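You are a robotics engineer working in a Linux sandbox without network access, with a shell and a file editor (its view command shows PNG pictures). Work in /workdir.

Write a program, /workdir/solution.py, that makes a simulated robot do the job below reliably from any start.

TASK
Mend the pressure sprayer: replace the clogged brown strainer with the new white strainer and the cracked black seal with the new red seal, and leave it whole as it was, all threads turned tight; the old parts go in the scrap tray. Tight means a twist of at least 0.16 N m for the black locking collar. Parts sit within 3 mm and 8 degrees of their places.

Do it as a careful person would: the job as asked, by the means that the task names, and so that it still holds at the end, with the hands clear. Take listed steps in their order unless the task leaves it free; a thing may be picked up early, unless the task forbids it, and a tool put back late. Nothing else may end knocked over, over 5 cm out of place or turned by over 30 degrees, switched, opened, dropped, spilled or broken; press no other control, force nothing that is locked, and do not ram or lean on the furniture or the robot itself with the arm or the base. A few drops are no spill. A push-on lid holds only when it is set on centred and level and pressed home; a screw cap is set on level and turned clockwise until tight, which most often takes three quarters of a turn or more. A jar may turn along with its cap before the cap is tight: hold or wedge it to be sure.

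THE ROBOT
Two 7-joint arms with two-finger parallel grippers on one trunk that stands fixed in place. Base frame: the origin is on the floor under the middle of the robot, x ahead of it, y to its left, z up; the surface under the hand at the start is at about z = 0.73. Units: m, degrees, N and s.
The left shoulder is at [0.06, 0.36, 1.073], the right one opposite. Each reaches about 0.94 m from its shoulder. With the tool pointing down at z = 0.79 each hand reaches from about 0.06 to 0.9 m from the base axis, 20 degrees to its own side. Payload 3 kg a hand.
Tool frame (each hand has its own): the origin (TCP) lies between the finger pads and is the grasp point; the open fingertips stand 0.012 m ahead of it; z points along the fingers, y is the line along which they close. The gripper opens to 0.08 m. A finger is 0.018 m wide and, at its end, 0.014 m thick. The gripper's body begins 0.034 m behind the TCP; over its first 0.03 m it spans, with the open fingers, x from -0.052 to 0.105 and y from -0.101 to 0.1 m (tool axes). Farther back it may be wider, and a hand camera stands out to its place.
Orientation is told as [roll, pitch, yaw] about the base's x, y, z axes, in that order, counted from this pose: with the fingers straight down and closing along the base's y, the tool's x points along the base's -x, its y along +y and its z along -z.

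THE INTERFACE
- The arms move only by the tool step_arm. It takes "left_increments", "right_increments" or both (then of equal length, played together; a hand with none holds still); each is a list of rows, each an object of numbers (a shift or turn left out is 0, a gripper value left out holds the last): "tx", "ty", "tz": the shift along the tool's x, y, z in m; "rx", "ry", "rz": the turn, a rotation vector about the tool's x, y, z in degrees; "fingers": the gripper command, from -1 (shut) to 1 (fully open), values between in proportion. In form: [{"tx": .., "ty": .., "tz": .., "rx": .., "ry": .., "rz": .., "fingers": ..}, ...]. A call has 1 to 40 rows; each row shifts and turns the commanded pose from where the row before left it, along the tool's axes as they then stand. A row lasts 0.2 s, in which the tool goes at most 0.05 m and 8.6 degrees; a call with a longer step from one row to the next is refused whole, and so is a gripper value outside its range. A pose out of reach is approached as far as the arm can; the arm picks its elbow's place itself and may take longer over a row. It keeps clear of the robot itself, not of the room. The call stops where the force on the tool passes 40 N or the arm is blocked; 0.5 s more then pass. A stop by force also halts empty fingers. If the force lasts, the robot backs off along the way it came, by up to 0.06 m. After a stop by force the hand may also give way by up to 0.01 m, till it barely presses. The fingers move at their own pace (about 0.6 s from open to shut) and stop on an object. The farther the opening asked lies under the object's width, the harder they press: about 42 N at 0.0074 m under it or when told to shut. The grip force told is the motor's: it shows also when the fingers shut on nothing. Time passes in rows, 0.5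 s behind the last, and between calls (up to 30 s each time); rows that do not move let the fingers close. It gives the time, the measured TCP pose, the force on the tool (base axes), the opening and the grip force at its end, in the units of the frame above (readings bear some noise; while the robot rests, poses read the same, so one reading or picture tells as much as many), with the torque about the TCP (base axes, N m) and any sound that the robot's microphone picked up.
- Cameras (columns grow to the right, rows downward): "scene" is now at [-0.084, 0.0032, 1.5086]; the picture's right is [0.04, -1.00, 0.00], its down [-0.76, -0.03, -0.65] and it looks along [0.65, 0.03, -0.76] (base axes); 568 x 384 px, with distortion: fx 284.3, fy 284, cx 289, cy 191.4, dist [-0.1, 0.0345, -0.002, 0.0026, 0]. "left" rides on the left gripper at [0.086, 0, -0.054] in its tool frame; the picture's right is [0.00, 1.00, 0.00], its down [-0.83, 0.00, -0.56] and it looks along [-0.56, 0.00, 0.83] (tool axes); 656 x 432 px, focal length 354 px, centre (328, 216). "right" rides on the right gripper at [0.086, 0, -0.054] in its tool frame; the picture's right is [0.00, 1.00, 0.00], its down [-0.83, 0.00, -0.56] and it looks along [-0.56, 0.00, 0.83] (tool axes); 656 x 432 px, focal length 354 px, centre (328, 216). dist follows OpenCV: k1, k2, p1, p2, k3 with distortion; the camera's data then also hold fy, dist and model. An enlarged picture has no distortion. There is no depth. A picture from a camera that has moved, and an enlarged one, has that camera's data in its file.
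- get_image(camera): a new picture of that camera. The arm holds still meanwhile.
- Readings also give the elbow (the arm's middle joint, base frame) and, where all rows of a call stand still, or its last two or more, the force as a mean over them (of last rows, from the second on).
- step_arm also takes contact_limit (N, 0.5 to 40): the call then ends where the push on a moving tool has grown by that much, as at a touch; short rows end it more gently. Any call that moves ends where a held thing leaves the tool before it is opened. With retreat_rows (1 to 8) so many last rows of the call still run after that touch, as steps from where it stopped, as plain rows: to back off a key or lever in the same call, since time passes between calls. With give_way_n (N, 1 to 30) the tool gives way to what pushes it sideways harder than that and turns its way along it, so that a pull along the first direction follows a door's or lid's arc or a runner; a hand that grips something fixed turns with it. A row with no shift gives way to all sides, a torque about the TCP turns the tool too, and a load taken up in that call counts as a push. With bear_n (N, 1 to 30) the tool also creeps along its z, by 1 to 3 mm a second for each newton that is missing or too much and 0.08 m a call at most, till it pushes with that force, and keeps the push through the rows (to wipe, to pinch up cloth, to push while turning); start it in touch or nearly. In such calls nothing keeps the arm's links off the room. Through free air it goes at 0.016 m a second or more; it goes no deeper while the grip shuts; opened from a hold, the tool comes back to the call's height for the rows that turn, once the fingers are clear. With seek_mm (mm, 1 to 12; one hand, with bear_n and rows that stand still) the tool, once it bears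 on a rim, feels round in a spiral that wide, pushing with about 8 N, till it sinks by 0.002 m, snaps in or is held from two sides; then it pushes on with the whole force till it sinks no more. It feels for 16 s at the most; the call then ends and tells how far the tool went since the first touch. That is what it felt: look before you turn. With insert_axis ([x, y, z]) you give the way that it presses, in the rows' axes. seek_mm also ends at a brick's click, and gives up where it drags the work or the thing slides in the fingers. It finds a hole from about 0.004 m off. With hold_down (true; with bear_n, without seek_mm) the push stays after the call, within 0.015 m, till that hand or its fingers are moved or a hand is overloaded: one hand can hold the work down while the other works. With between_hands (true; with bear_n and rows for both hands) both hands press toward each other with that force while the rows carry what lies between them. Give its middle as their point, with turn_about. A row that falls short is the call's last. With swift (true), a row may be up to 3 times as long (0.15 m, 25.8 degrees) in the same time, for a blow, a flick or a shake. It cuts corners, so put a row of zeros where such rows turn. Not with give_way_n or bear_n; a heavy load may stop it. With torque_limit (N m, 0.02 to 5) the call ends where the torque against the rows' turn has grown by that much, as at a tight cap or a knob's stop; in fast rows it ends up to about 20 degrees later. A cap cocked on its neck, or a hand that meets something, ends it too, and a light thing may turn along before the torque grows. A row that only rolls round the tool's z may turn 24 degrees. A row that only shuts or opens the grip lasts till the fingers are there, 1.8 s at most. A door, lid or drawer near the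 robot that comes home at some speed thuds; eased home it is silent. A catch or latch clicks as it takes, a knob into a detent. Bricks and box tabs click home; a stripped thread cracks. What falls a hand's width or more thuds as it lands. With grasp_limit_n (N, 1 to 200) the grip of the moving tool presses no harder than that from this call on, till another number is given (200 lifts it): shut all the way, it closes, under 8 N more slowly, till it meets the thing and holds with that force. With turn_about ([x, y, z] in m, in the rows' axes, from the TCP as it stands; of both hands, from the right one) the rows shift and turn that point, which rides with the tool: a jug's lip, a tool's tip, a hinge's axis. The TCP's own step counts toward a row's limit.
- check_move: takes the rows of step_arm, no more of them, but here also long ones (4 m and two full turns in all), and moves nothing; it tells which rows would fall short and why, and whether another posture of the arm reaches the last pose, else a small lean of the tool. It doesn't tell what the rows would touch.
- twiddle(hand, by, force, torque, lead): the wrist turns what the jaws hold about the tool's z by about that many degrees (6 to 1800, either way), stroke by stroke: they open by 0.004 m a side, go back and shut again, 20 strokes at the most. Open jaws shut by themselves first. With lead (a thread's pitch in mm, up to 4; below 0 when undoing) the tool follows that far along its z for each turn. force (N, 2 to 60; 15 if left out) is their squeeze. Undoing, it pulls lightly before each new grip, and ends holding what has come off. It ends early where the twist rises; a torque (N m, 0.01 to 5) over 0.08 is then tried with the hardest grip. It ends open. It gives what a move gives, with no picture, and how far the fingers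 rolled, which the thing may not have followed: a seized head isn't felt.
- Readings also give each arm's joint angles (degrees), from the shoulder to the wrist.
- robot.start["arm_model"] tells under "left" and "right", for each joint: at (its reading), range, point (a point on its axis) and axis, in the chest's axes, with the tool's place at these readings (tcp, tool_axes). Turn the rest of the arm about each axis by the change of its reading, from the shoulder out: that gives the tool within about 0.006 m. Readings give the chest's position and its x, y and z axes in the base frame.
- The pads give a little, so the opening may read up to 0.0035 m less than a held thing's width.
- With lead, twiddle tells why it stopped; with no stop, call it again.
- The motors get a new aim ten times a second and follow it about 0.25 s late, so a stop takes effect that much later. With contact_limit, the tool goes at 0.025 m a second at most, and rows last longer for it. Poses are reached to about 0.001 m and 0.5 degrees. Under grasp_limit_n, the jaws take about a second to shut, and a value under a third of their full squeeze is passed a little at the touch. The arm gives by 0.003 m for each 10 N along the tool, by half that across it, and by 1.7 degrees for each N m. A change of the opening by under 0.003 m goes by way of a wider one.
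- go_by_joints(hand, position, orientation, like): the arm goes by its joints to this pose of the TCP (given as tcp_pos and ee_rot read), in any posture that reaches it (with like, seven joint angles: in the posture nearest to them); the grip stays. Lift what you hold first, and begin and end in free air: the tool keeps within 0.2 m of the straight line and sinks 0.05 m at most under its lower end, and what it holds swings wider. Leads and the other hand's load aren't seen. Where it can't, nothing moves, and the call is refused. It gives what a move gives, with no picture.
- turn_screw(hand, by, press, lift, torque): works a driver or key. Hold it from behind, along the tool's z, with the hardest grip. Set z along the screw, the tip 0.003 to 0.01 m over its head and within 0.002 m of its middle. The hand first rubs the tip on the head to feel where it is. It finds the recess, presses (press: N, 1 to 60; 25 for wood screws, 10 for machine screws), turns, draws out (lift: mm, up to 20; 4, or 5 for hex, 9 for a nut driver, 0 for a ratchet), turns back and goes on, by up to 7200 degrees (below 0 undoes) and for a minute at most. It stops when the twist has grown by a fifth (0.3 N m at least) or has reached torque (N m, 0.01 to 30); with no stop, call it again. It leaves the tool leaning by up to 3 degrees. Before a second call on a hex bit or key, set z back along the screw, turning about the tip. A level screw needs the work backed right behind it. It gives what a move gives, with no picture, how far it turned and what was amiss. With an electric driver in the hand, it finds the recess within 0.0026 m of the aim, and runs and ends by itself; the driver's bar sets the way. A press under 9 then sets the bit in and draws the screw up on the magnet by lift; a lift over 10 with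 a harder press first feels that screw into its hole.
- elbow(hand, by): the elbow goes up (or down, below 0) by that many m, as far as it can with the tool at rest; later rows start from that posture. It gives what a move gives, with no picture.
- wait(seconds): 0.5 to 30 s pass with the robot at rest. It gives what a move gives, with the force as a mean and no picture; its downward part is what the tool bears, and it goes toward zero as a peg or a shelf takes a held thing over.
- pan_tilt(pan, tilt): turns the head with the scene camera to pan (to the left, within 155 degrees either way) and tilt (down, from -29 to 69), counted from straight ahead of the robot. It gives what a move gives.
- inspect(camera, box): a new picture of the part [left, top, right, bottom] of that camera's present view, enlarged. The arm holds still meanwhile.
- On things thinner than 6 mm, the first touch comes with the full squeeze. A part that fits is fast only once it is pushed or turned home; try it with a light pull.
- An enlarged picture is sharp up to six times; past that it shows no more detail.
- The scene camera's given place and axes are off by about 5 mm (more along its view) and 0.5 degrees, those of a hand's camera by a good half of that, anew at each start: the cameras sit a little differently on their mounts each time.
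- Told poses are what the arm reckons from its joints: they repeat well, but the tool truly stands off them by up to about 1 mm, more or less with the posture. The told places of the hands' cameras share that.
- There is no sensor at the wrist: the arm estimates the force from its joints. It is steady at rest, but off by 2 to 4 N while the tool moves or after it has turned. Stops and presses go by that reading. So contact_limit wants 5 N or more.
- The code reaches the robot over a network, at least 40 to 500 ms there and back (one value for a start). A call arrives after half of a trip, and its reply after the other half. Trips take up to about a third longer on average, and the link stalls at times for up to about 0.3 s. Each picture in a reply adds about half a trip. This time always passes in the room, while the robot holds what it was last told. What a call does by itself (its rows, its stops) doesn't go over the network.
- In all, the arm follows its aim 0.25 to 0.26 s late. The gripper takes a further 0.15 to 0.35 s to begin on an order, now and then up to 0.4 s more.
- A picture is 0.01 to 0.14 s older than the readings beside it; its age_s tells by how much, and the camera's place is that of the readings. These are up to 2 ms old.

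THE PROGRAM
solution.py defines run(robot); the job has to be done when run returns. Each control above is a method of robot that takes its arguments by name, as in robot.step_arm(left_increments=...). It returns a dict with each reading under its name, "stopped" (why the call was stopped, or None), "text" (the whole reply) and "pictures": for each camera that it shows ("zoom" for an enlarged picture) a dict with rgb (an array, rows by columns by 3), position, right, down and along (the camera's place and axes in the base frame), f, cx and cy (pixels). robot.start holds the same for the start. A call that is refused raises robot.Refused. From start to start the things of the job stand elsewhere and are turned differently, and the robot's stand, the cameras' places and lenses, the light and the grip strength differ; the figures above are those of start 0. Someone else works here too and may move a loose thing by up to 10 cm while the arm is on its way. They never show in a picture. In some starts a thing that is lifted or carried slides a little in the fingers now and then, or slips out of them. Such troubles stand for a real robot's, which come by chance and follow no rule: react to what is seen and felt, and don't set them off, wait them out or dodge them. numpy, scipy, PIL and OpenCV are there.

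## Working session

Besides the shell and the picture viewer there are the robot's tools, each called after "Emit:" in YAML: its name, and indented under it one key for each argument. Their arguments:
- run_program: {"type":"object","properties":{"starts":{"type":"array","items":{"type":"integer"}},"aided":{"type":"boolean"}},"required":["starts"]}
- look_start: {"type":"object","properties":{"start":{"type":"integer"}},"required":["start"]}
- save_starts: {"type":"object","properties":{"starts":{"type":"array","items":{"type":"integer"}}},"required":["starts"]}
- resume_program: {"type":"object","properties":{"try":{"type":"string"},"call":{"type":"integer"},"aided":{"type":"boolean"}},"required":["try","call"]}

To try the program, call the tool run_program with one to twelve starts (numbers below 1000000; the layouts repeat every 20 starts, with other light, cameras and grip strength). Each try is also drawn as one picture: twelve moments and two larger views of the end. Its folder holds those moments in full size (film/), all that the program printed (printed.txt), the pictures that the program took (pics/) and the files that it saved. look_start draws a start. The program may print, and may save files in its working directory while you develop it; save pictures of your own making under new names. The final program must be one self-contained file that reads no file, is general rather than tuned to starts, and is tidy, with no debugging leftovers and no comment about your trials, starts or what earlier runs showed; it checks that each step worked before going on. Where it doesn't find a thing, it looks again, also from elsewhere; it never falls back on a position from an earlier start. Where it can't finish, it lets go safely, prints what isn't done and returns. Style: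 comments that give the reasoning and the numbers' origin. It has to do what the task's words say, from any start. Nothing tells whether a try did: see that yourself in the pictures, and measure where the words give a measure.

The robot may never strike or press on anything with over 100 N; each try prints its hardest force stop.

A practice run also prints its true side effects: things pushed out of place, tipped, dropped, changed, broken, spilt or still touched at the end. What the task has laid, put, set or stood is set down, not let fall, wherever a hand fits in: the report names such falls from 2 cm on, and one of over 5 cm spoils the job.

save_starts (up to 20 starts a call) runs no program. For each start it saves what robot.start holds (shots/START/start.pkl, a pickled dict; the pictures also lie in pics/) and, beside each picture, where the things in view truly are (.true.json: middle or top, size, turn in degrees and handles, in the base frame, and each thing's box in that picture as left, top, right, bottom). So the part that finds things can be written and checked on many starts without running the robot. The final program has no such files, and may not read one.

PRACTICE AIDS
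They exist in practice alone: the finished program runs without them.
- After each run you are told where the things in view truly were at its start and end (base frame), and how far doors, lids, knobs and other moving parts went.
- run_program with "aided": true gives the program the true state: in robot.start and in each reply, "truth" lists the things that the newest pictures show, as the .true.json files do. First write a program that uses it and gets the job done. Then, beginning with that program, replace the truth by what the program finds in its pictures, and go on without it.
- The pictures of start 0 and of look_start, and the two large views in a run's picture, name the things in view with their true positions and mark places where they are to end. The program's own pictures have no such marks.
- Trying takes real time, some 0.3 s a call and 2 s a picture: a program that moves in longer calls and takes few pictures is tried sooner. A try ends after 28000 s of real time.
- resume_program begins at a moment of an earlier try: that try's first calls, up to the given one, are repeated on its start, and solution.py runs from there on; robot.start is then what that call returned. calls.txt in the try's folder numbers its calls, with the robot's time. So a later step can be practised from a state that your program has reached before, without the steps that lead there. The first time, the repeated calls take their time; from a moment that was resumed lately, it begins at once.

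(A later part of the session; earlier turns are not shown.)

```bash
cd /workdir && cat src/d_hands.py src/e_bench.py
```

```text
# ---------------------------------------------------------------------------- the robot

FINGERS_DOWN = np.diag([-1.0, 1.0, -1.0])
FINGERTIP = 12 * MM             # ahead of the TCP
PAD = 9 * MM                    # half a side of the square pads, which end at the fingertips
PALM = 34 * MM                  # behind the TCP
WIDE_OPEN = 80 * MM
WHOLE = 10.0                    # a picture's size that asks for the camera's whole view


class Trouble(Exception):
    """A step cannot be finished."""


class Mishap(Exception):
    """A try at a step went wrong, and another may work."""


def tool_axes(yaw):
    return spin(UP, yaw) @ FINGERS_DOWN


def grip_at(height, lean, turn):
    """The tool's pose in a part's axes, with the pads' middle at a height; at lean 0 it comes from the top."""
    axes = spin(UP, turn) @ spin(Y, lean) @ FINGERS_DOWN
    return Pose(UP * height - axes[:, 2] * (FINGERTIP - PAD), axes)


def top_grip(tips, lean, turn):
    """The same, given by the height that the pads' lowest corner reaches."""
    return grip_at(tips + PAD * (np.cos(np.radians(lean)) + abs(np.sin(np.radians(lean)))), lean, turn)


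def opening(radius):
    """The opening that leaves 9 mm on each side of a part."""
    return min(2 * (radius + 9 * MM), WIDE_OPEN)


def hand_boxes(width):
    """The hand as boxes in the tool's axes: four for the fingers, then body, camera, its plug and wrist."""
    half = width / MM / 2
    finger = [[(-9.5, half, -6), (9.5, half + 14, 12)], [(-11, half, -34), (11, half + 25, -6)]]
    mirrored = [[(a[0], -b[1], a[2]), (b[0], -a[1], b[2])] for a, b in finger]
    return np.array(finger + mirrored + [
        [(-23, -102, -60), (23, 102, -34)], [(-32, -102, -110), (32, 102, -60)], [(23, -15, -100), (106, 15, -40)],
        [(-52, -22, -98), (-23, 22, -52)], [(-48, -48, -260), (48, 48, -110)]]) * MM


@functools.lru_cache(maxsize=None)
def hand_points(width):
    boxes = hand_boxes(width)
    return np.vstack([box_points(boxes[:4], 7 * MM), box_points(boxes[4:], 15 * MM)])


def enlarge(robot, name, whole, point, size):
    """A picture `size` m high around a point of a camera's whole view; enlarged ones have no distortion."""
    limits = np.array(whole.rgb.shape[1::-1], float)
    half = np.clip(size * whole.scale(point) / limits[1], 1 / 6, 1) * limits / 2    # sharp up to six times
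    middle = np.clip(whole.project(point), half, limits - half)
    box = [round(float(v)) for v in np.r_[middle - half, middle + half]]
    return robot.inspect(camera=name, box=box)["pictures"]["zoom"]


class Head:
    """The scene camera. It is off by some 15 mm at the table, so it only tells the hands where to look."""

    def __init__(self, robot):
        self.robot = robot
        self.whole = View(robot.start["pictures"]["scene"])
        self.green = USUAL_GREEN

    def turn(self, pan, tilt):
        self.robot.pan_tilt(pan=pan, tilt=tilt)
        self.whole = View(self.robot.get_image(camera="scene")["pictures"]["scene"])

    def look(self, point, size):
        return View(enlarge(self.robot, "scene", self.whole, point, size), green=self.green)


class Arm:
    """An arm's joints, by the robot's own model.

    Left to itself the arm lets its elbow wander from move to move, as far as the wall. So for each
    long move the posture is worked out here, with the elbow straight up (the third joint at 0).
    """

    RADIUS = 52 * MM            # of the forearm

    def __init__(self, start, name, tool):
        model = start["arm_model"][name]
        chest = Pose(start["chest position"], np.transpose(start["chest axes"]))
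        self.first_joints, self.first_tool = np.array(model["at"]), tool
        self.points, self.axes = chest.to_world(np.array(model["point"])), model["axis"] @ chest.axes.T
        self.bounds = np.transpose(model["range"]) + [[6], [-6]]
        self.bounds[0, 3] = 40              # off the stretched elbow, where short moves need wide swings
        # Toward the wrist the forearm bends to the robot's middle, along the sixth joint's axis.
        inward, back = -self.axes[5] * np.sign(self.axes[5, 1] * self.points[0, 1]), unit(self.points[3] - self.points[5])
        self.balls = self.points[5] + np.array([(0, 0), (40, 0), (80, 0), (70, 60), (50, 120), (0, 180)]) * MM @ [inward, back]
        self.wall = -np.inf                 # its y, once the board is found

    def links(self, joints):
        """How the chest and each link stand against the start."""
        turns = Rotation.from_rotvec(self.axes * (joints - self.first_joints)[:, None], degrees=True).as_matrix()
        links = [Pose(np.zeros(3))]
        for turn, point in zip(turns, self.points):
            links.append(links[-1] @ Pose(point - turn @ point, turn))
        return links

    def forearm(self, joints):
        """The middles of the balls that make up the forearm's front half."""
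        return self.links(joints)[5].to_world(self.balls)

    def posture(self, pose, guess):
        """The joint angles for a tool pose, or None. The elbow, 0.11 m in radius, keeps off the wall."""
        def misses(joints):
            links = self.links(joints)
            tool, elbow = links[-1] @ self.first_tool, links[3].to_world(self.points[3])
            return np.r_[(tool.foot - pose.foot) / (5 * MM), rotvec(tool.axes @ pose.axes.T),
                         min(elbow[1] - self.wall - 0.15, 0) / (5 * MM), 0.05 * joints[2]]

        guess = np.clip(guess, *self.bounds)
        joints = guess + least_squares(lambda change: misses(guess + change), np.zeros(7), x_scale=15,
                                       bounds=self.bounds - guess, method="dogbox", max_nfev=20).x
        return joints if np.abs(misses(joints)[:-1]).max() < 0.3 and abs(joints[2]) < 35 else None


class Hand:
    """One arm with its gripper and camera.

    `aim` is the commanded pose and `pose` the measured one; `part` is what it holds, and `grip`
    that part's pose in the tool's axes. `offset` makes up for this arm's error of reckoning.
    """

    def __init__(self, robot, name):
        self.robot, self.name = robot, name
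        self.side = 1 if name == "left" else -1
        self.offset = np.zeros(3)
        self.part = self.grip = None
        self.read(robot.start)
        self.aim, self.held_width = self.pose, 0.0
        self.barred = []                    # places that the wrist could not be brought to
        self.arm = Arm(robot.start, name, self.pose)
        self.shoulder = self.arm.points[1]
        self.lens = robot.start["pictures"][name]
        self.mount = self.pose.inverse() @ camera_of(self.lens)
        self.green = USUAL_GREEN
        # Out of the other arm's way and of the scene camera's sight of the board.
        self.home = Pose(self.shoulder + [0.27, 0.01 * self.side, 0.09], tool_axes(-60 * self.side))

    def read(self, reply):
        turn = Rotation.from_euler("xyz", reply[self.name + "_ee_rot"], degrees=True).as_matrix()
        self.pose = Pose(reply[self.name + "_tcp_pos"] + self.offset, turn @ FINGERS_DOWN)
        self.width = reply[self.name + "_gripper_width"]
        self.stopped = reply["stopped"] or ""
        return reply

    def bearing(self, point):
        """The yaw at which the camera is on the shoulder's side of a point."""
        reach = point - self.shoulder
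        return np.degrees(np.arctan2(reach[1], reach[0]))

    def easy_yaw(self, point):
        """The yaw at which the last joint (-209 to 119 degrees, mirrored on the left) is mid-range."""
        return self.bearing(point) - 45 * self.side

    def angles(self, pose):
        """A pose's tilt and yaw, counted so that no way between two poses crosses the last joint's stop."""
        tilt = swing(-UP, pose.up)
        easy = self.easy_yaw(pose.foot)
        yaw = rotvec(tilt.T @ pose.axes @ FINGERS_DOWN)[2]
        return np.r_[rotvec(tilt)[:2], (yaw - easy + 180) % 360 - 180 + easy]

    def twist(self, pose):
        """About how far the last joint is from mid-range at a pose."""
        return abs(self.angles(pose)[2] - self.easy_yaw(pose.foot))

    def roll_to(self, pose):
        return abs(self.angles(pose)[2] - self.angles(self.aim)[2])

    def wrist(self, pose):
        """The wrist's middle: by the arm's model 0.207 m behind the TCP and 0.088 m to the shoulder's side."""
        behind = pose.at(-0.207)
        inward = self.shoulder - behind
        return behind + 0.088 * unit(inward - pose.up * (inward @ pose.up))

    def may_reach(self, pose):
        """A quick guess: upper arm and forearm span 0.72 m, and the last joint has 164 degrees each way."""
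        return np.linalg.norm(self.wrist(pose) - self.shoulder) < 0.705 and self.twist(pose) < 145

    def posture(self, pose):
        bearing, yaw = -self.side * self.bearing(pose.foot), -self.side * self.angles(pose)[2]     # the left is mirrored
        return self.arm.posture(pose, [bearing, 0, 0, 110, 0, 70, bearing - yaw])

    def fly(self, goal):
        """Go through free air by the joints, into the posture with the elbow up; straight, if that is refused."""
        joints = self.posture(goal)
        if joints is None:
            raise Mishap(f"the {self.name} arm does not reach that far")
        orientation = Rotation.from_matrix(goal.axes @ FINGERS_DOWN).as_euler("xyz", degrees=True)
        try:
            self.read(self.robot.go_by_joints(hand=self.name, position=(goal.foot - self.offset).tolist(),
                                              orientation=orientation.tolist(), like=joints.tolist()))
            arrived = not self.stopped
            self.aim = goal if arrived else self.pose
            self.mind_part()
        except self.robot.Refused:
            arrived = self.move(goal)
        if not arrived:
            self.barred.append(self.wrist(goal))
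            raise Mishap(f"the {self.name} arm was held up on its way")

    def rows(self, poses, pace, turn=8.4, roll=20):
        """The rows from the aim through the poses; each goes `pace` m and `turn` (or, rolling, `roll`) degrees at most."""
        rows, last = [], self.aim
        for goal in poses:
            start, way = last.foot, goal.foot - last.foot
            first = self.angles(last)
            change = self.angles(goal) - first
            only_rolls = np.abs(np.r_[change[:2], np.cross(way, goal.up)]).max() < 1e-8 and np.linalg.norm(way) < PITCH
            turned = np.linalg.norm(change[:2]) + abs(change[2])
            count = int(np.ceil(max(np.linalg.norm(way) / pace, turned / (roll if only_rolls else turn)) - 1e-6))
            for share in np.arange(1, count + 1) / max(count, 1):
                *tilt, yaw = first + change * share
                tilt = Rotation.from_rotvec([*tilt, 0], degrees=True).as_matrix()
                pose = Pose(start + way * share, tilt @ tool_axes(yaw))
                step = last.inverse() @ pose
                numbers = np.round(np.r_[step.foot, rotvec(step.axes)], 7).tolist()
                rows.append(dict(zip(("tx", "ty", "tz", "rx", "ry", "rz"), numbers)))
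                last = pose
        return rows

    def play(self, rows, **options):
        """Run rows; False if they were stopped or fell short."""
        for first in range(0, len(rows), 40):
            reply = self.read(self.robot.step_arm(**{self.name + "_increments": rows[first:first + 40]}, **options))
            if self.stopped or "out of reach" in reply["text"]:
                return False
        return True

    def move(self, *poses, pace=0.045, roll=20, **options):
        """Go straight from pose to pose; False if the hand did not get there."""
        start = self.aim
        arrived = self.play(self.rows(poses, pace, roll=roll), **options)
        self.aim = poses[-1] if arrived else self.pose
        if not arrived and "row's line" in self.stopped:        # a touch leaves the aim on its line
            way = unit(poses[-1].foot - start.foot)
            self.aim = start.shifted(way * (way @ (self.pose.foot - start.foot)))
        self.mind_part()
        return arrived

    def go(self, *poses, **options):
        """A move that has to arrive."""
        if not self.move(*poses, **options):
            raise Mishap(f"the {self.name} hand was held up on its way")

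    def feel(self, way, limit=8, slow=6 * MM):
        """Shift until a touch; gives the length left over. The last `slow` m go at 10 mm a second."""
        goal = self.aim.shifted(way)
        length = np.linalg.norm(way)
        if length <= slow or self.move(goal.shifted(-unit(way) * slow), pace=5 * MM, contact_limit=limit):
            self.move(goal, pace=2 * MM, contact_limit=limit)
        return unit(way) @ (goal.foot - self.pose.foot)

    def rest(self, seconds=0.5):
        """Let the arm settle. Counting the next move from where it truly is takes out the servos' lag."""
        self.read(self.robot.wait(seconds=seconds))
        self.aim = self.pose
        self.mind_part()

    def mind_part(self):
        if self.part and ("left the tool" in self.stopped or self.width < self.held_width - 12 * MM):
            name, self.part = self.part.name, None
            raise Mishap(f"the {name} slipped out of the fingers")

    def open(self, width=WIDE_OPEN):
        self.play([{"fingers": 2 * min(float(width) / WIDE_OPEN, 1.0) - 1}])

    def shut(self, radius, squeeze=25):
        """Close the fingers; False unless they stop at that radius (the pads give up to 3.5 mm)."""
        self.play([{"fingers": -1}], grasp_limit_n=squeeze)
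        return -4 * MM < self.width - 2 * radius < 3 * MM

    def hold(self, part, pose):
        """Note that the fingers hold a part, which is at that pose now."""
        self.part, self.grip, self.held_width = part, self.pose.inverse() @ pose, self.width
        self.grip.foot[1] -= self.grip.at(-self.grip.foot @ self.grip.up)[1]       # the fingers have centred it
        part.pose = None

    def release(self):
        """Let go of the part where it is."""
        self.part.pose, self.part = self.pose @ self.grip, None
        self.open(self.width + 14 * MM)

    def resting(self, axes, spot):
        """The tool's pose nearest to `axes` in which the held part would rest on a spot."""
        shape, up = self.part.shape, axes @ self.grip.up
        axes = swing(up, max((a[:, 2] for a in self.part.attitudes), key=lambda rest: rest @ up)) @ axes
        held = Pose(np.zeros(3), axes) @ self.grip
        return Pose(spot - at_height(held.to_world(shape.middle), shape.lowest(held)), axes)

    def look(self, point, size):
        """An enlarged view around a point. The camera is placed by the tool's pose and the calibrated mount."""
        self.rest()
        camera = self.pose @ self.mount
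        fingers = [(self.pose, low - MM, high + MM) for low, high in hand_boxes(self.width)[:4]]
        return View(enlarge(self.robot, self.name, View(self.lens, camera), point, size), camera, fingers, self.green)

    def check_grip(self, view, others=()):
        """Measure the held part anew: it may have slid down, or pivoted between the pads."""
        shape, held = self.part.shape, self.pose @ self.grip
        poses = [held.turned(spin(self.pose.axes[:, 1], a), self.pose.foot) for a in range(-15, 16, 3)]
        shifts = lattice((8 * MM, 0, 8 * MM), MM) @ self.pose.axes.T - 5 * MM * self.pose.up * self.pose.up[2]
        _, held = best_match([view], shape, poses, shifts, 0.7 * MM, others)
        fit = Fit([view], shape, held, (2 * MM, 0.5 * MM, 2 * MM), 3, others, axes=self.pose.axes)
        if fit.share > 0.4:
            self.grip = self.pose.inverse() @ fit.pose


# ---------------------------------------------------------------------------- the work place

class Bench:
    """What is known of the work place: the board with the tank, the tray and the parts."""

    def __init__(self, board, parts):
        self.board, self.parts = board, parts
        self.tray = self.leaflet = None     # the leaflet's pose is kept in the board's axes

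    @property
    def neck(self):
        """The middle of the neck's rim."""
        return Pose(self.board.at(NECK_HEIGHT))

    @property
    def stand(self):
        return Pose(self.board.to_world(STAND_PLACE))

    def seat(self, part):
        return self.neck.shifted(UP * part.seat)

    def stack(self):
        """The parts on the tank, from below."""
        return [p for p in self.parts if p.pose and apart(p.pose.foot, self.neck.foot) < 15 * MM]

    def on_board(self, points, margin=0.0):
        local = self.board.to_local(points)[..., :2]
        return np.all((local > BOARD_CORNERS[0, :2] * MM + margin) & (local < BOARD_CORNERS[2, :2] * MM - margin), axis=-1)

    def in_tray(self, points):
        if not self.tray:
            return np.zeros(points.shape[:-1], bool)
        return np.all(np.abs(self.tray.to_local(points)[..., :2]) < TRAY_BOXES[0, 1, :2], axis=-1)

    def floor(self, points):
        """The height of the table, the board or the tray's floor under points."""
        return (self.board.foot[2] - BOARD_THICKNESS * ~self.on_board(points)
                + TRAY_BOXES[0, 1, 2] * self.in_tray(points))

    def solids(self, without=None):
        """The things that may hide a part."""
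        parts = [(p.shape, p.pose) for p in self.parts if p.pose and p is not without]
        return [(TANK, self.neck), (STAND, self.stand)] + parts

    def green_in(self, view):
        """The board's colour in a view: that of the greener places where the board should be."""
        points = self.board.to_world(lattice((0.13, 0.3, 0), 0.01))
        points = points[view.sees(points, self.solids())]
        if len(points) < 300:
            return view.green
        colours = sample(view.smooth, view.project(points))
        greenness = colours[:, 1] / (colours[:, 0] + 1)
        return np.median(colours[greenness > np.percentile(greenness, 60)], axis=0)

    def see_tray(self, view):
        """Look for the tray near where it was, or all over the board: a rim with no bare floor inside it."""
        tile, bare, found = 0.08, view.bare(), []
        shifts = lattice((tile / 2, tile / 2, 0), 3 * MM)
        inside = lattice((0.081, 0.051, 0), 0.01) + TRAY.middle
        if self.tray:
            guesses = [self.tray.turned(spin(UP, a), self.tray.foot) for a in (-5, 0, 5)]
        else:
            places = self.board.to_world(lattice((0.17, 0.33, 0), tile))
            guesses = [Pose(place, spin(UP, a)) for place in places[view.sees(places)] for a in range(0, 180, 5)]
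        for guess in guesses:
            scores = match([view], TRAY, guess, shifts, 2.5 * MM)
            scores -= sample(bare, view.shifted(guess.to_world(inside), shifts)).mean(axis=1)
            found.append((scores.max(), guess.shifted(shifts[scores.argmax()])))
        self.tray = None
        poses = [pose.turned(spin(UP, a), pose.foot) for score, pose in best_first(found)[:3] if score > 0
                 for a in range(-3, 4)]
        if poses:
            _, pose = best_match([view], TRAY, poses, lattice((4 * MM, 4 * MM, 0), MM), MM)
            fit = Fit([view], TRAY, pose, (5 * MM, 5 * MM, 0.5 * MM), (0, 0, 5), self.solids(), grade=0.6 * MM)
            self.tray = fit.pose if fit.share * fit.count > 0.55 * len(TRAY.lines[0]) else None
        return self.tray is not None

    def see_leaflet(self, view):
        """Find about where the leaflet stands behind the board."""
        tile = 0.08
        places = self.board.to_world(lattice((0.1, 0.25, 0), tile) + [0.25, 0, -BOARD_THICKNESS])
        guesses = [Pose(place, spin(UP, a)) for place in places for a in range(-36, 37, 2)]
        _, pose = best_match([view], LEAFLET, guesses, lattice((tile / 2, tile / 2, 0), 5 * MM), 5 * MM, self.solids())
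        self.leaflet = self.board.inverse() @ pose

    def leaflet_face(self, views):
        """Points all over the leaflet, just where the views show it; none if they don't."""
        guess = self.board @ self.leaflet
        guesses = [guess.turned(spin(UP, a), guess.foot) for a in range(-6, 7)]
        _, pose = best_match(views, LEAFLET, guesses, lattice((0.03, 0.03, 0), 3 * MM), 3 * MM, self.solids())
        fit = Fit(views, LEAFLET, pose, (5 * MM, 5 * MM, 0.5 * MM), (0, 0, 2), self.solids(), reach=4 * MM, grade=MM)
        return fit.pose.to_world(LEAFLET_FACE) if fit.share > 0.6 else np.empty((0, 3))

    def spot(self, view, part, attitudes):
        """Where a view may show a part at rest, as (score, pose).

        Tile by tile, each attitude is tried at the places where the part's colour shows. Bare floor
        around a find raises its score, which sets real parts apart from those printed on the leaflet.
        """
        shape, tile, found = part.shape, 0.06, []
        mask, bare = view.mask(part.colour), view.bare()
        shifts = lattice((tile / 2, tile / 2, 0), 3 * MM)
        around = np.array([spin(UP, a) @ X for a in range(0, 360, 15)]) * (shape.height / 2 + shape.radius)
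        poses = [Pose(-axes @ shape.middle, axes) for axes in attitudes]
        poses = [pose.shifted(-UP * shape.lowest(pose)) for pose in poses]
        tints = np.array([pose.to_world(part.tint[::len(part.tint) // 12]) for pose in poses])
        centres = self.board.foot + lattice((0.37, 0.61, 0), tile)
        centres[:, 2] = self.floor(centres)
        for centre in centres[view.sees(centres)]:
            shown = sample(mask, view.shifted(centre + tints.reshape(-1, 3), shifts))
            fitting = shown.reshape(len(shifts), *tints.shape[:2]).mean(axis=2).T > 0.5
            tried = [best_match([view], shape, [pose.shifted(centre)], shifts[fits], 2 * MM)
                     for pose, fits in zip(poses, fitting) if fits.any()]
            for score, pose in sorted(tried, key=lambda item: -item[0])[:2]:
                if score > 0.2:
                    pose = Fit([view], shape, pose, 3 * MM, 5, reach=4 * MM).pose
                    score = match([view], shape, pose, np.zeros((1, 3)), MM)[0]
                    score *= min(1.0, tint_share([view], part, pose) / 0.6)
                    found.append((score * (0.6 + 0.4 * sample(bare, view.project(pose.at(shape.height / 2) + around)).mean()), pose))
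        return best_first(found)


class Room:
    """The free room around a point.

    A ray that ends on bare board or table has met nothing, and above it all is taken to be free.
    What no ray has cleared counts as filled, so things need not be known to be avoided.
    """

    CELL = 5 * MM
    REACH = 0.3                 # a leaning hand with its wrist

    def __init__(self, bench, views, centre, without=None):
        cells = centre + lattice((self.REACH + MM, self.REACH + MM, 0), self.CELL)
        size = (round(np.sqrt(len(cells))),) * 2
        cells[:, 2] = bench.board.foot[2]
        self.corner = cells[0]
        # Short of the board the table ends, so no ray can clear that side; only the robot is there.
        tops = np.where(bench.board.to_local(cells)[:, 0] < BOARD_CORNERS[0, 0] * MM, 0, TALLEST)
        for view in views:
            bare = view.bare()
            for level in np.arange(0, TALLEST, 2 * self.CELL):
                unknown = np.flatnonzero(tops > level)
                points = cells[unknown] + UP * level
                tops[unknown[view.sees(points) & (sample(bare, view.project(points)) > 0.5)]] = level
        # Known things enter with their true heights; the slivers left around them are no things.
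        known = [bench.board.to_world(box_points(FIXTURES, 4 * MM)), bench.leaflet_face(views)]
        known += [bench.tray.to_world(box_points(TRAY_BOXES, 4 * MM))] if bench.tray else []
        known += [pose.to_world(shape.skin(spacing=3 * MM)) for shape, pose in bench.solids(without)]
        heights = self.relief(np.vstack(known), size)
        covered = heights > -1
        if without and without.pose:
            covered |= self.relief(without.pose.to_world(without.shape.skin(spacing=3 * MM)), size) > -1
        covered = ndimage.binary_dilation(ndimage.binary_fill_holes(covered))
        tops = ndimage.grey_opening(np.where(covered, 0, tops.reshape(size)), 2)
        self.tops = np.maximum(tops, heights)
        filled = np.arange(0, TALLEST + 0.1, self.CELL) < self.tops[..., None] + self.CELL / 2
        filled &= self.tops[..., None] > self.CELL      # the floor itself is minded by its exact height
        self.distance = (ndimage.distance_transform_edt(~filled) - 0.5) * self.CELL

    def relief(self, points, size):
        """The highest of the points in each cell, or -1."""
        index = np.round((points - self.corner)[:, :2] / self.CELL).astype(int)
        inside = np.all((index >= 0) & (index < size), axis=1)
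        heights = np.full(size, -1.0)
        np.maximum.at(heights, tuple(index[inside].T), points[inside, 2] - self.corner[2])
        return heights

    def clearance(self, points):
        """The least distance from the points to anything that stands on the floor."""
        return ndimage.map_coordinates(self.distance, ((points - self.corner) / self.CELL).T, order=1, mode="nearest").min()
```

```bash
cd /workdir && cat src/c_vision.py; cat tools/cover.py; cat dev/drop.py; cat tools/lg.sh
```

```text
# ---------------------------------------------------------------------------- pictures

USUAL_GREEN = (100, 107, 83)    # the board's colour in warm room light; it serves until the board is found


def sample(image, pixels):
    """An image's values at (column, row) places of any shape, interpolated."""
    flat = pixels.reshape(-1, 2).astype(np.float32)
    count = len(flat)
    flat = np.pad(flat, ((0, -count % 1000 + 1000), (0, 0))).reshape(-1, 1000, 2)  # remap limits a side's length
    values = cv2.remap(image, flat, None, cv2.INTER_LINEAR, borderMode=cv2.BORDER_REPLICATE)
    return values.reshape(-1, *image.shape[2:])[:count].reshape(pixels.shape[:-1] + image.shape[2:])


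def camera_of(picture):
    axes = np.column_stack([picture[k] for k in ("right", "down", "along")])
    return Pose(picture["position"], Rotation.from_matrix(axes).as_matrix())


class View:
    """A picture without distortion, with its camera (axes: right, down, along).

    `blinds` are boxes (pose, low corner, high corner) that block the sight, such as the fingers.
    `green` is the board's colour in this camera.
    """

    def __init__(self, picture, camera=None, blinds=(), green=USUAL_GREEN):
        self.rgb = picture["rgb"]
        self.green = np.array(green, float)
        self.camera = camera or camera_of(picture)
        self.f = picture["f"]
        self.centre = np.array([picture["cx"], picture["cy"]]) - 0.5    # told from the pixels' corners
        self.blinds = list(blinds)
        # In logarithms an edge is as strong in the shade as in the light; the offset tames the grain.
        self.smooth = cv2.GaussianBlur(self.rgb.astype(np.float32), (0, 0), 0.8)
        self.log = np.log(self.smooth + 14)
        self.grains, self.masks = {}, {}

    def project(self, points):
        local = self.camera.to_local(points)
        return self.centre + self.f * local[..., :2] / np.maximum(local[..., 2:], 1e-3)

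    def slopes(self, points):
        """How each point's pixel moves with the point (n x 2 x 3)."""
        local, axes = self.camera.to_local(points), self.camera.axes.T
        depth = local[:, 2, None, None]
        return self.f / depth * (axes[:2] - local[:, :2, None] / depth * axes[2])

    def scale(self, point):
        """Pixels per metre at a point."""
        return self.f / max(self.camera.to_local(point)[2], 0.02)

    def on_plane(self, pixels, z):
        rays = np.c_[(np.atleast_2d(pixels) - self.centre) / self.f, np.ones(len(np.atleast_2d(pixels)))]
        rays = rays @ self.camera.axes.T
        return self.camera.foot + rays * (z - self.camera.foot[2]) / np.minimum(rays[:, 2:], -1e-3)

    def sees(self, points, others=()):
        """Which points lie in the picture and are hidden by no blind and none of the other solids."""
        pixels, (rows, columns) = self.project(points), self.rgb.shape[:2]
        seen = np.all((pixels > 2) & (pixels < [columns - 3, rows - 3]), axis=1)
        for pose, low, high in self.blinds:
            eye = pose.to_local(self.camera.foot)
            way = pose.to_local(points) - eye + 1e-12
            near, far = (low - eye) / way, (high - eye) / way
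            enter, leave = np.minimum(near, far).max(axis=1), np.maximum(near, far).min(axis=1)
            seen &= ~((enter < leave) & (enter < 1) & (leave > 0))
        for shape, pose in others:
            seen &= ~shape.hides(pose.to_local(points), pose.to_local(self.camera.foot))
        return seen

    def outline(self, shape, pose, others=()):
        """A shape's visible edges: points, pixels and the edges' normals in the picture."""
        points, directions = shape.edges(pose.to_local(self.camera.foot))
        points, directions = pose.to_world(points), directions @ pose.axes.T
        seen = self.sees(points, others)
        points, directions = points[seen], directions[seen]
        along = unit(np.einsum("nij,nj->ni", self.slopes(points), directions))
        return points, self.project(points), along[:, ::-1] * [1, -1]

    def mask(self, colour):
        """1 where the picture has one of the COLOURS, else 0."""
        if colour not in self.masks:
            image = np.log((cv2.GaussianBlur(self.smooth, (0, 0), 1) + 4) / (self.green + 4))
            values = np.dstack([image[..., 0] - image[..., 1], image[..., 1] - image[..., 2], image.mean(axis=2)])
            low, high = np.transpose(COLOURS[colour])
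            self.masks[colour] = np.float32(((values > low) & (values < high)).all(axis=2))
        return self.masks[colour]

    def bare(self):
        """1 where the picture shows bare board or table; the seam between them and specks are closed."""
        mask = np.maximum(self.mask("board"), self.mask("table"))
        mask = cv2.morphologyEx(cv2.medianBlur(mask, 3), cv2.MORPH_OPEN, np.ones((5, 5)))
        return cv2.morphologyEx(mask, cv2.MORPH_CLOSE, np.ones((5, 5)))

    def tinted(self, part, pose, others=()):
        """The points of a part's coloured surface that are in sight."""
        points = pose.to_world(part.tint[~part.shape.hides(part.tint, pose.to_local(self.camera.foot))])
        return points[self.sees(points, others)]

    def shifted(self, points, shifts):
        """The points' pixels under each of many small shifts (shifts x points x 2)."""
        return self.project(points) + (shifts @ self.slopes(points).reshape(-1, 3).T).reshape(len(shifts), -1, 2)

    def grain(self, blur):
        """The edges' directions as (cos, sin) of twice their angle, near 1 in length at any clear edge."""
        blur = 2 ** (round(2 * np.log2(max(blur, 0.7))) / 2)
        if blur not in self.grains:
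            image = cv2.GaussianBlur(self.log, (0, 0), 0.6 * blur)
            gx, gy = (cv2.Sobel(image, cv2.CV_32F, i, 1 - i) / 8 for i in (1, 0))
            xx, yy, xy = (gx * gx).mean(2), (gy * gy).mean(2), (gx * gy).mean(2)
            floor = (0.03 / np.hypot(0.6 * blur, 1)) ** 2      # a step of some 8 % counts half
            self.grains[blur] = np.float32(np.dstack([xx - yy, 2 * xy]) / (xx + yy + floor)[..., None])
        return self.grains[blur]

    def nearest_edges(self, pixels, normals, reach):
        """How far along each normal the picture's edge lies (pixels), and how clear it is (0..1)."""
        reach = max(reach, 1.5)
        steps = np.arange(-np.ceil(2 * reach) - 3, np.ceil(2 * reach) + 4) / 2
        line = pixels[:, None] + steps[:, None] * normals[:, None]
        beside = normals[:, None, ::-1] * [1, -1]
        strips = np.array([sample(self.smooth, line + k * beside) for k in (-2, 0, 2)])
        strips /= strips.mean(axis=(0, 2), keepdims=True) + 14      # logarithms would draw edges to their dark side
        profile = strips.mean(axis=0)
        slope = np.sqrt(((profile[:, 2:] - profile[:, :-2]) ** 2).mean(axis=2))
        askew = np.sqrt(((strips[2] - strips[0])[:, 2:-2] ** 2).mean(axis=2)) / 4
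        before, peak, after, steps = slope[:, :-2], slope[:, 1:-1], slope[:, 2:], steps[2:-2]
        clear = peak ** 2 / (peak ** 2 + 0.02 ** 2 + (2 * askew) ** 2)
        clear *= (peak >= before) & (peak > after)
        best = np.argmax(clear * peak ** 0.3 * np.exp(-(steps / reach) ** 2), axis=1)
        before, peak, after, clear = (a[np.arange(len(a)), best] for a in (before, peak, after, clear))
        fine = 0.25 * (after - before) / np.maximum(2 * peak - before - after, 1e-9)
        return steps[best] + np.clip(fine, -0.5, 0.5), clear


def match(views, shape, pose, shifts, blur, others=()):
    """For each shift of a pose, how well the shape's edges run with the pictures' (0: chance, 1: all)."""
    total, count = np.zeros(len(shifts)), 20            # few edges in sight prove little
    for view in views:
        points, pixels, normals = view.outline(shape, pose, others)
        if len(points):
            # One point in each 4 mm of the picture, or a rim seen edge-on would count many times over.
            scale = view.scale(points[0])
            _, spread = np.unique(np.round(pixels / (4 * MM * scale)) @ [1, 1e4], return_index=True)
            points, (nx, ny) = points[spread], normals[spread].T
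            grain = sample(view.grain(blur * scale), view.shifted(points, shifts))
            total += grain.reshape(len(shifts), -1) @ np.c_[nx * nx - ny * ny, 2 * nx * ny].ravel()
            count += len(points)
    return total / count


def lattice(reach, step):
    """Shifts that fill a box of the given half sizes."""
    lines = [np.arange(-int(r / step), int(r / step) + 1) * step for r in reach]
    return np.stack(np.meshgrid(*lines, indexing="ij"), axis=-1).reshape(-1, 3)


def best_first(found):
    """Items that begin with a score, the highest first."""
    return sorted(found, key=lambda item: -item[0])


def best_match(views, shape, poses, shifts, blur, others=()):
    """The best of all the poses with all the shifts, as (score, pose)."""
    found = []
    for pose in poses:
        scores = match(views, shape, pose, shifts, blur, others)
        found.append((scores.max(), pose.shifted(shifts[scores.argmax()])))
    return best_first(found)[0]


class Fit:
    """A shape's pose refined on the edges of one or more pictures.

    `shift` (m) and `turn` (degrees) tell how far the pose may be off along and about each of the
    `axes`; they hold it where the pictures leave it open. `share` is the part of the expected edges
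    that was found, and `weight` the inverse covariance of the place.
    """

    def __init__(self, views, shape, pose, shift, turn, others=(), reach=2 * MM, axes=np.eye(3), grade=0.2 * MM):
        spread = np.r_[np.broadcast_to(shift, 3), np.radians(np.broadcast_to(turn, 3))]
        both = np.kron(np.eye(2), axes)
        prior = both @ np.diag(1 / np.maximum(spread, 1e-6) ** 2) @ both.T
        moved = np.zeros(6)
        for width in np.r_[np.geomspace(reach, 2.5 * grade, 6), [2.5 * grade] * 2]:
            middle = pose.to_world(shape.middle)
            normal, pull, found, self.count = prior.copy(), -prior @ moved, 0.0, 0
            for view in views:
                points, pixels, normals = view.outline(shape, pose, others)
                if not len(points):
                    continue
                scale = view.scale(middle)
                misses, clear = view.nearest_edges(pixels, normals, width * scale)
                rows = np.einsum("ni,nij->nj", normals, view.slopes(points))
                rows = np.c_[rows, np.cross(points - middle, rows)]
                noise = np.hypot(0.3, grade * scale)
                # Neighbouring edge points err together, so each counts as a quarter of a reading.
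                weights = clear / (1 + (misses / max(0.5 * width * scale, 0.7)) ** 2) ** 2 / (4 * noise ** 2)
                normal += rows.T @ (rows * weights[:, None])
                pull += rows.T @ (weights * misses)
                found += np.sum((clear > 0.4) & (np.abs(misses) < 2 * noise))
                self.count += len(points)
            step = np.linalg.solve(normal, pull)
            moved += step
            pose = pose.turned(Rotation.from_rotvec(step[3:]).as_matrix(), middle).shifted(step[:3])
        self.pose, self.share = pose, found / max(self.count, 40)
        self.score = match(views, shape, pose, np.zeros((1, 3)), 3 * grade, others)[0]
        self.weight = np.linalg.inv(np.linalg.inv(normal)[:3, :3])


def tint_share(views, part, pose, others=()):
    """The share of a part's coloured surface that shows its colour."""
    shown = [sample(view.mask(part.colour), view.project(view.tinted(part, pose, others))) for view in views]
    return np.concatenate(shown).sum() / max(sum(map(len, shown)), 5)


def leanings(pose, about, degrees):
    """A pose, and the same leant to eight sides by each of the angles."""
    first, second = across(pose.up)
    sides = [np.cos(a) * first + np.sin(a) * second for a in np.arange(8) * np.pi / 4]
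    return [pose] + [pose.turned(spin(side, lean), about) for lean in degrees for side in sides]


def recognise(views, part, guess, reach, leans, others=(), either_end=False, least=0.35):
    """A part's pose near a guess, or None where its edges match by less than `least` or its colour is missing."""
    shape, found = part.shape, []
    middle = guess.to_world(shape.middle)
    for flip in (0, 180) if either_end else (0,):
        poses = leanings(guess.turned(spin(guess.axes[:, 0], flip), middle), middle, leans)
        _, pose = best_match(views, shape, poses, lattice(reach, 2 * MM), 1.2 * MM, others)
        poses = leanings(pose, pose.to_world(shape.middle), [4])
        _, pose = best_match(views, shape, poses, lattice([2 * MM] * 3, MM), 0.6 * MM, others)
        fit = Fit(views, shape, pose, 3 * MM, 5, others)
        found.append((fit.score, fit))
    score, fit = best_first(found)[0]
    shown = score > least and fit.share > 0.45 and tint_share(views, part, fit.pose, others) > 0.4
    return fit.pose if shown else None


import os; os.environ['OMP_NUM_THREADS']=os.environ['OPENBLAS_NUM_THREADS']='1'
from dbg import *
from multiprocessing import Pool
cv2.setNumThreads(1)
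class AllBare:
    def bare(s): return np.ones((4,4),'float32')
    def sees(s,p): return np.ones(len(p),bool)
    def project(s,p): return np.ones((len(p),2))
SB=int(sys.argv[1]) if len(sys.argv)>1 else 0
def one(a):
    name,lying,seed=a; rng=np.random.default_rng(seed)
    J=Job(FR(3)); B=J.bench; B.board=Pose([.505,.14,.738]); B.tray=Pose(B.board.foot+[-.072,-.205,0],spin(UP,90)); J.right.arm.wall=.14+WALL; J.setbacks=SB
    B.leaflet_face=lambda v:Pose(B.board.foot+[.215,-.08,-.008]).to_world(LEAFLET_FACE)
    if name!='collar': J.collar.pose=Pose(B.board.foot+[-.03,.2,0])
    if name not in('collar','pump'): J.pump.pose=B.stand
    p=getattr(J,name)
    while 1:
        ax=p.attitudes[int(rng.integers(2,38)) if lying else int(rng.integers(2))]
        m=B.board.foot+[rng.uniform(-.13,.13),rng.uniform(-.22,.22),0]; m[2]=B.floor(m); pose=Pose(-ax@p.shape.middle,ax); pose=pose.shifted(m-UP*p.shape.lowest(pose)); P=pose.to_world(p.skin)
        if box_distance(FIXTURES[[0,1,-2,-1]],B.board.to_local(P))>0 and box_distance(TRAY_BOXES[1:],B.tray.to_local(P))>0 and (name=='collar' or np.hypot(*(P-J.collar.pose.foot)[:,:2].T).min()>.029): break
    p.pose=pose; room=Room(B,[AllBare()],m,p); t0=time.time()
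    try: h,g,*r=J.plan_grasp(p,room,False); ok=1
    except Mishap: ok=0
    return ok,P-B.board.foot,time.time()-t0
if __name__=='__main__':
  ims=[]
  with Pool(4) as pool:
    for name,lying in (('new_seal',0),('collar',0),('collar',1),('new_strainer',1),('pump',1)):
        res=pool.map(one,[(name,lying,s) for s in range(60)]); print(name,lying,'%.2f'%np.mean([r[0] for r in res]),'t %.1f'%max(r[2] for r in res),flush=True)
        im=np.zeros((320,500,3),'uint8'); f=lambda p:(int(250-p[1]*900),int(160-p[0]*900))
        for lo,hi in FIXTURES: cv2.rectangle(im,f(lo),f(hi),(255,255,255))
        cv2.rectangle(im,f([-.132,-.29]),f([-.012,-.12]),(255,255,255))
        for ok,P,_ in res:
            cv2.polylines(im,[cv2.convexHull(np.array([f(p) for p in P]))],True,(0,70,0) if ok else (255,60,60))
        ims.append(im)
  sheet(ims,3)


DROP_P=0.45
def INJECT(spy):
    rng=np.random.default_rng(int(spy.start['pictures']['scene']['rgb'].sum())); S=dict(left=None,done=set())
    _hold=Hand.hold
    def hold(self,part,pose):
        _hold(self,part,pose); key=(part.name,apart(pose.foot,JOB.bench.neck.foot)<.02 and not part.handled or part.name.startswith('old'))
        S['left']=None
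        if key not in S['done'] and rng.random()<DROP_P: S['left']=int(rng.integers(4,20))
        S['done'].add(key)
    Hand.hold=hold
    _play=Hand.play
    def play(self,rows,**o):
        if self.part and S['left'] is not None and not o and rows and 'tx' in rows[0]:
            if len(rows)>=S['left']:
                k=S['left']; S['left']=None
                _play(self,rows[:k]); log('DROP',self.part.name,((self.pose@self.grip).foot-JOB.bench.board.foot)/MM)
                _play(self,[{'fingers':2*(self.width+.005)/.08-1}]); _play(self,[{'fingers':-1}]); self.stopped='the held thing left the tool'; return False
            S['left']-=len(rows)
        return _play(self,rows,**o)
    Hand.play=play
#!/bin/bash
# lg.sh RUN : condensed problems per start
for d in $(ls -d /workdir/runs/$1_* | sort -V); do echo "== ${d##*/} $(tail -1 $d/log.txt | cut -c1-90)"; grep -E '!!!|   > ' $d/log.txt | grep -v -E 'TOUCH|torque grew' | cut -c1-${3:-150} | head -${2:-6}; done
```

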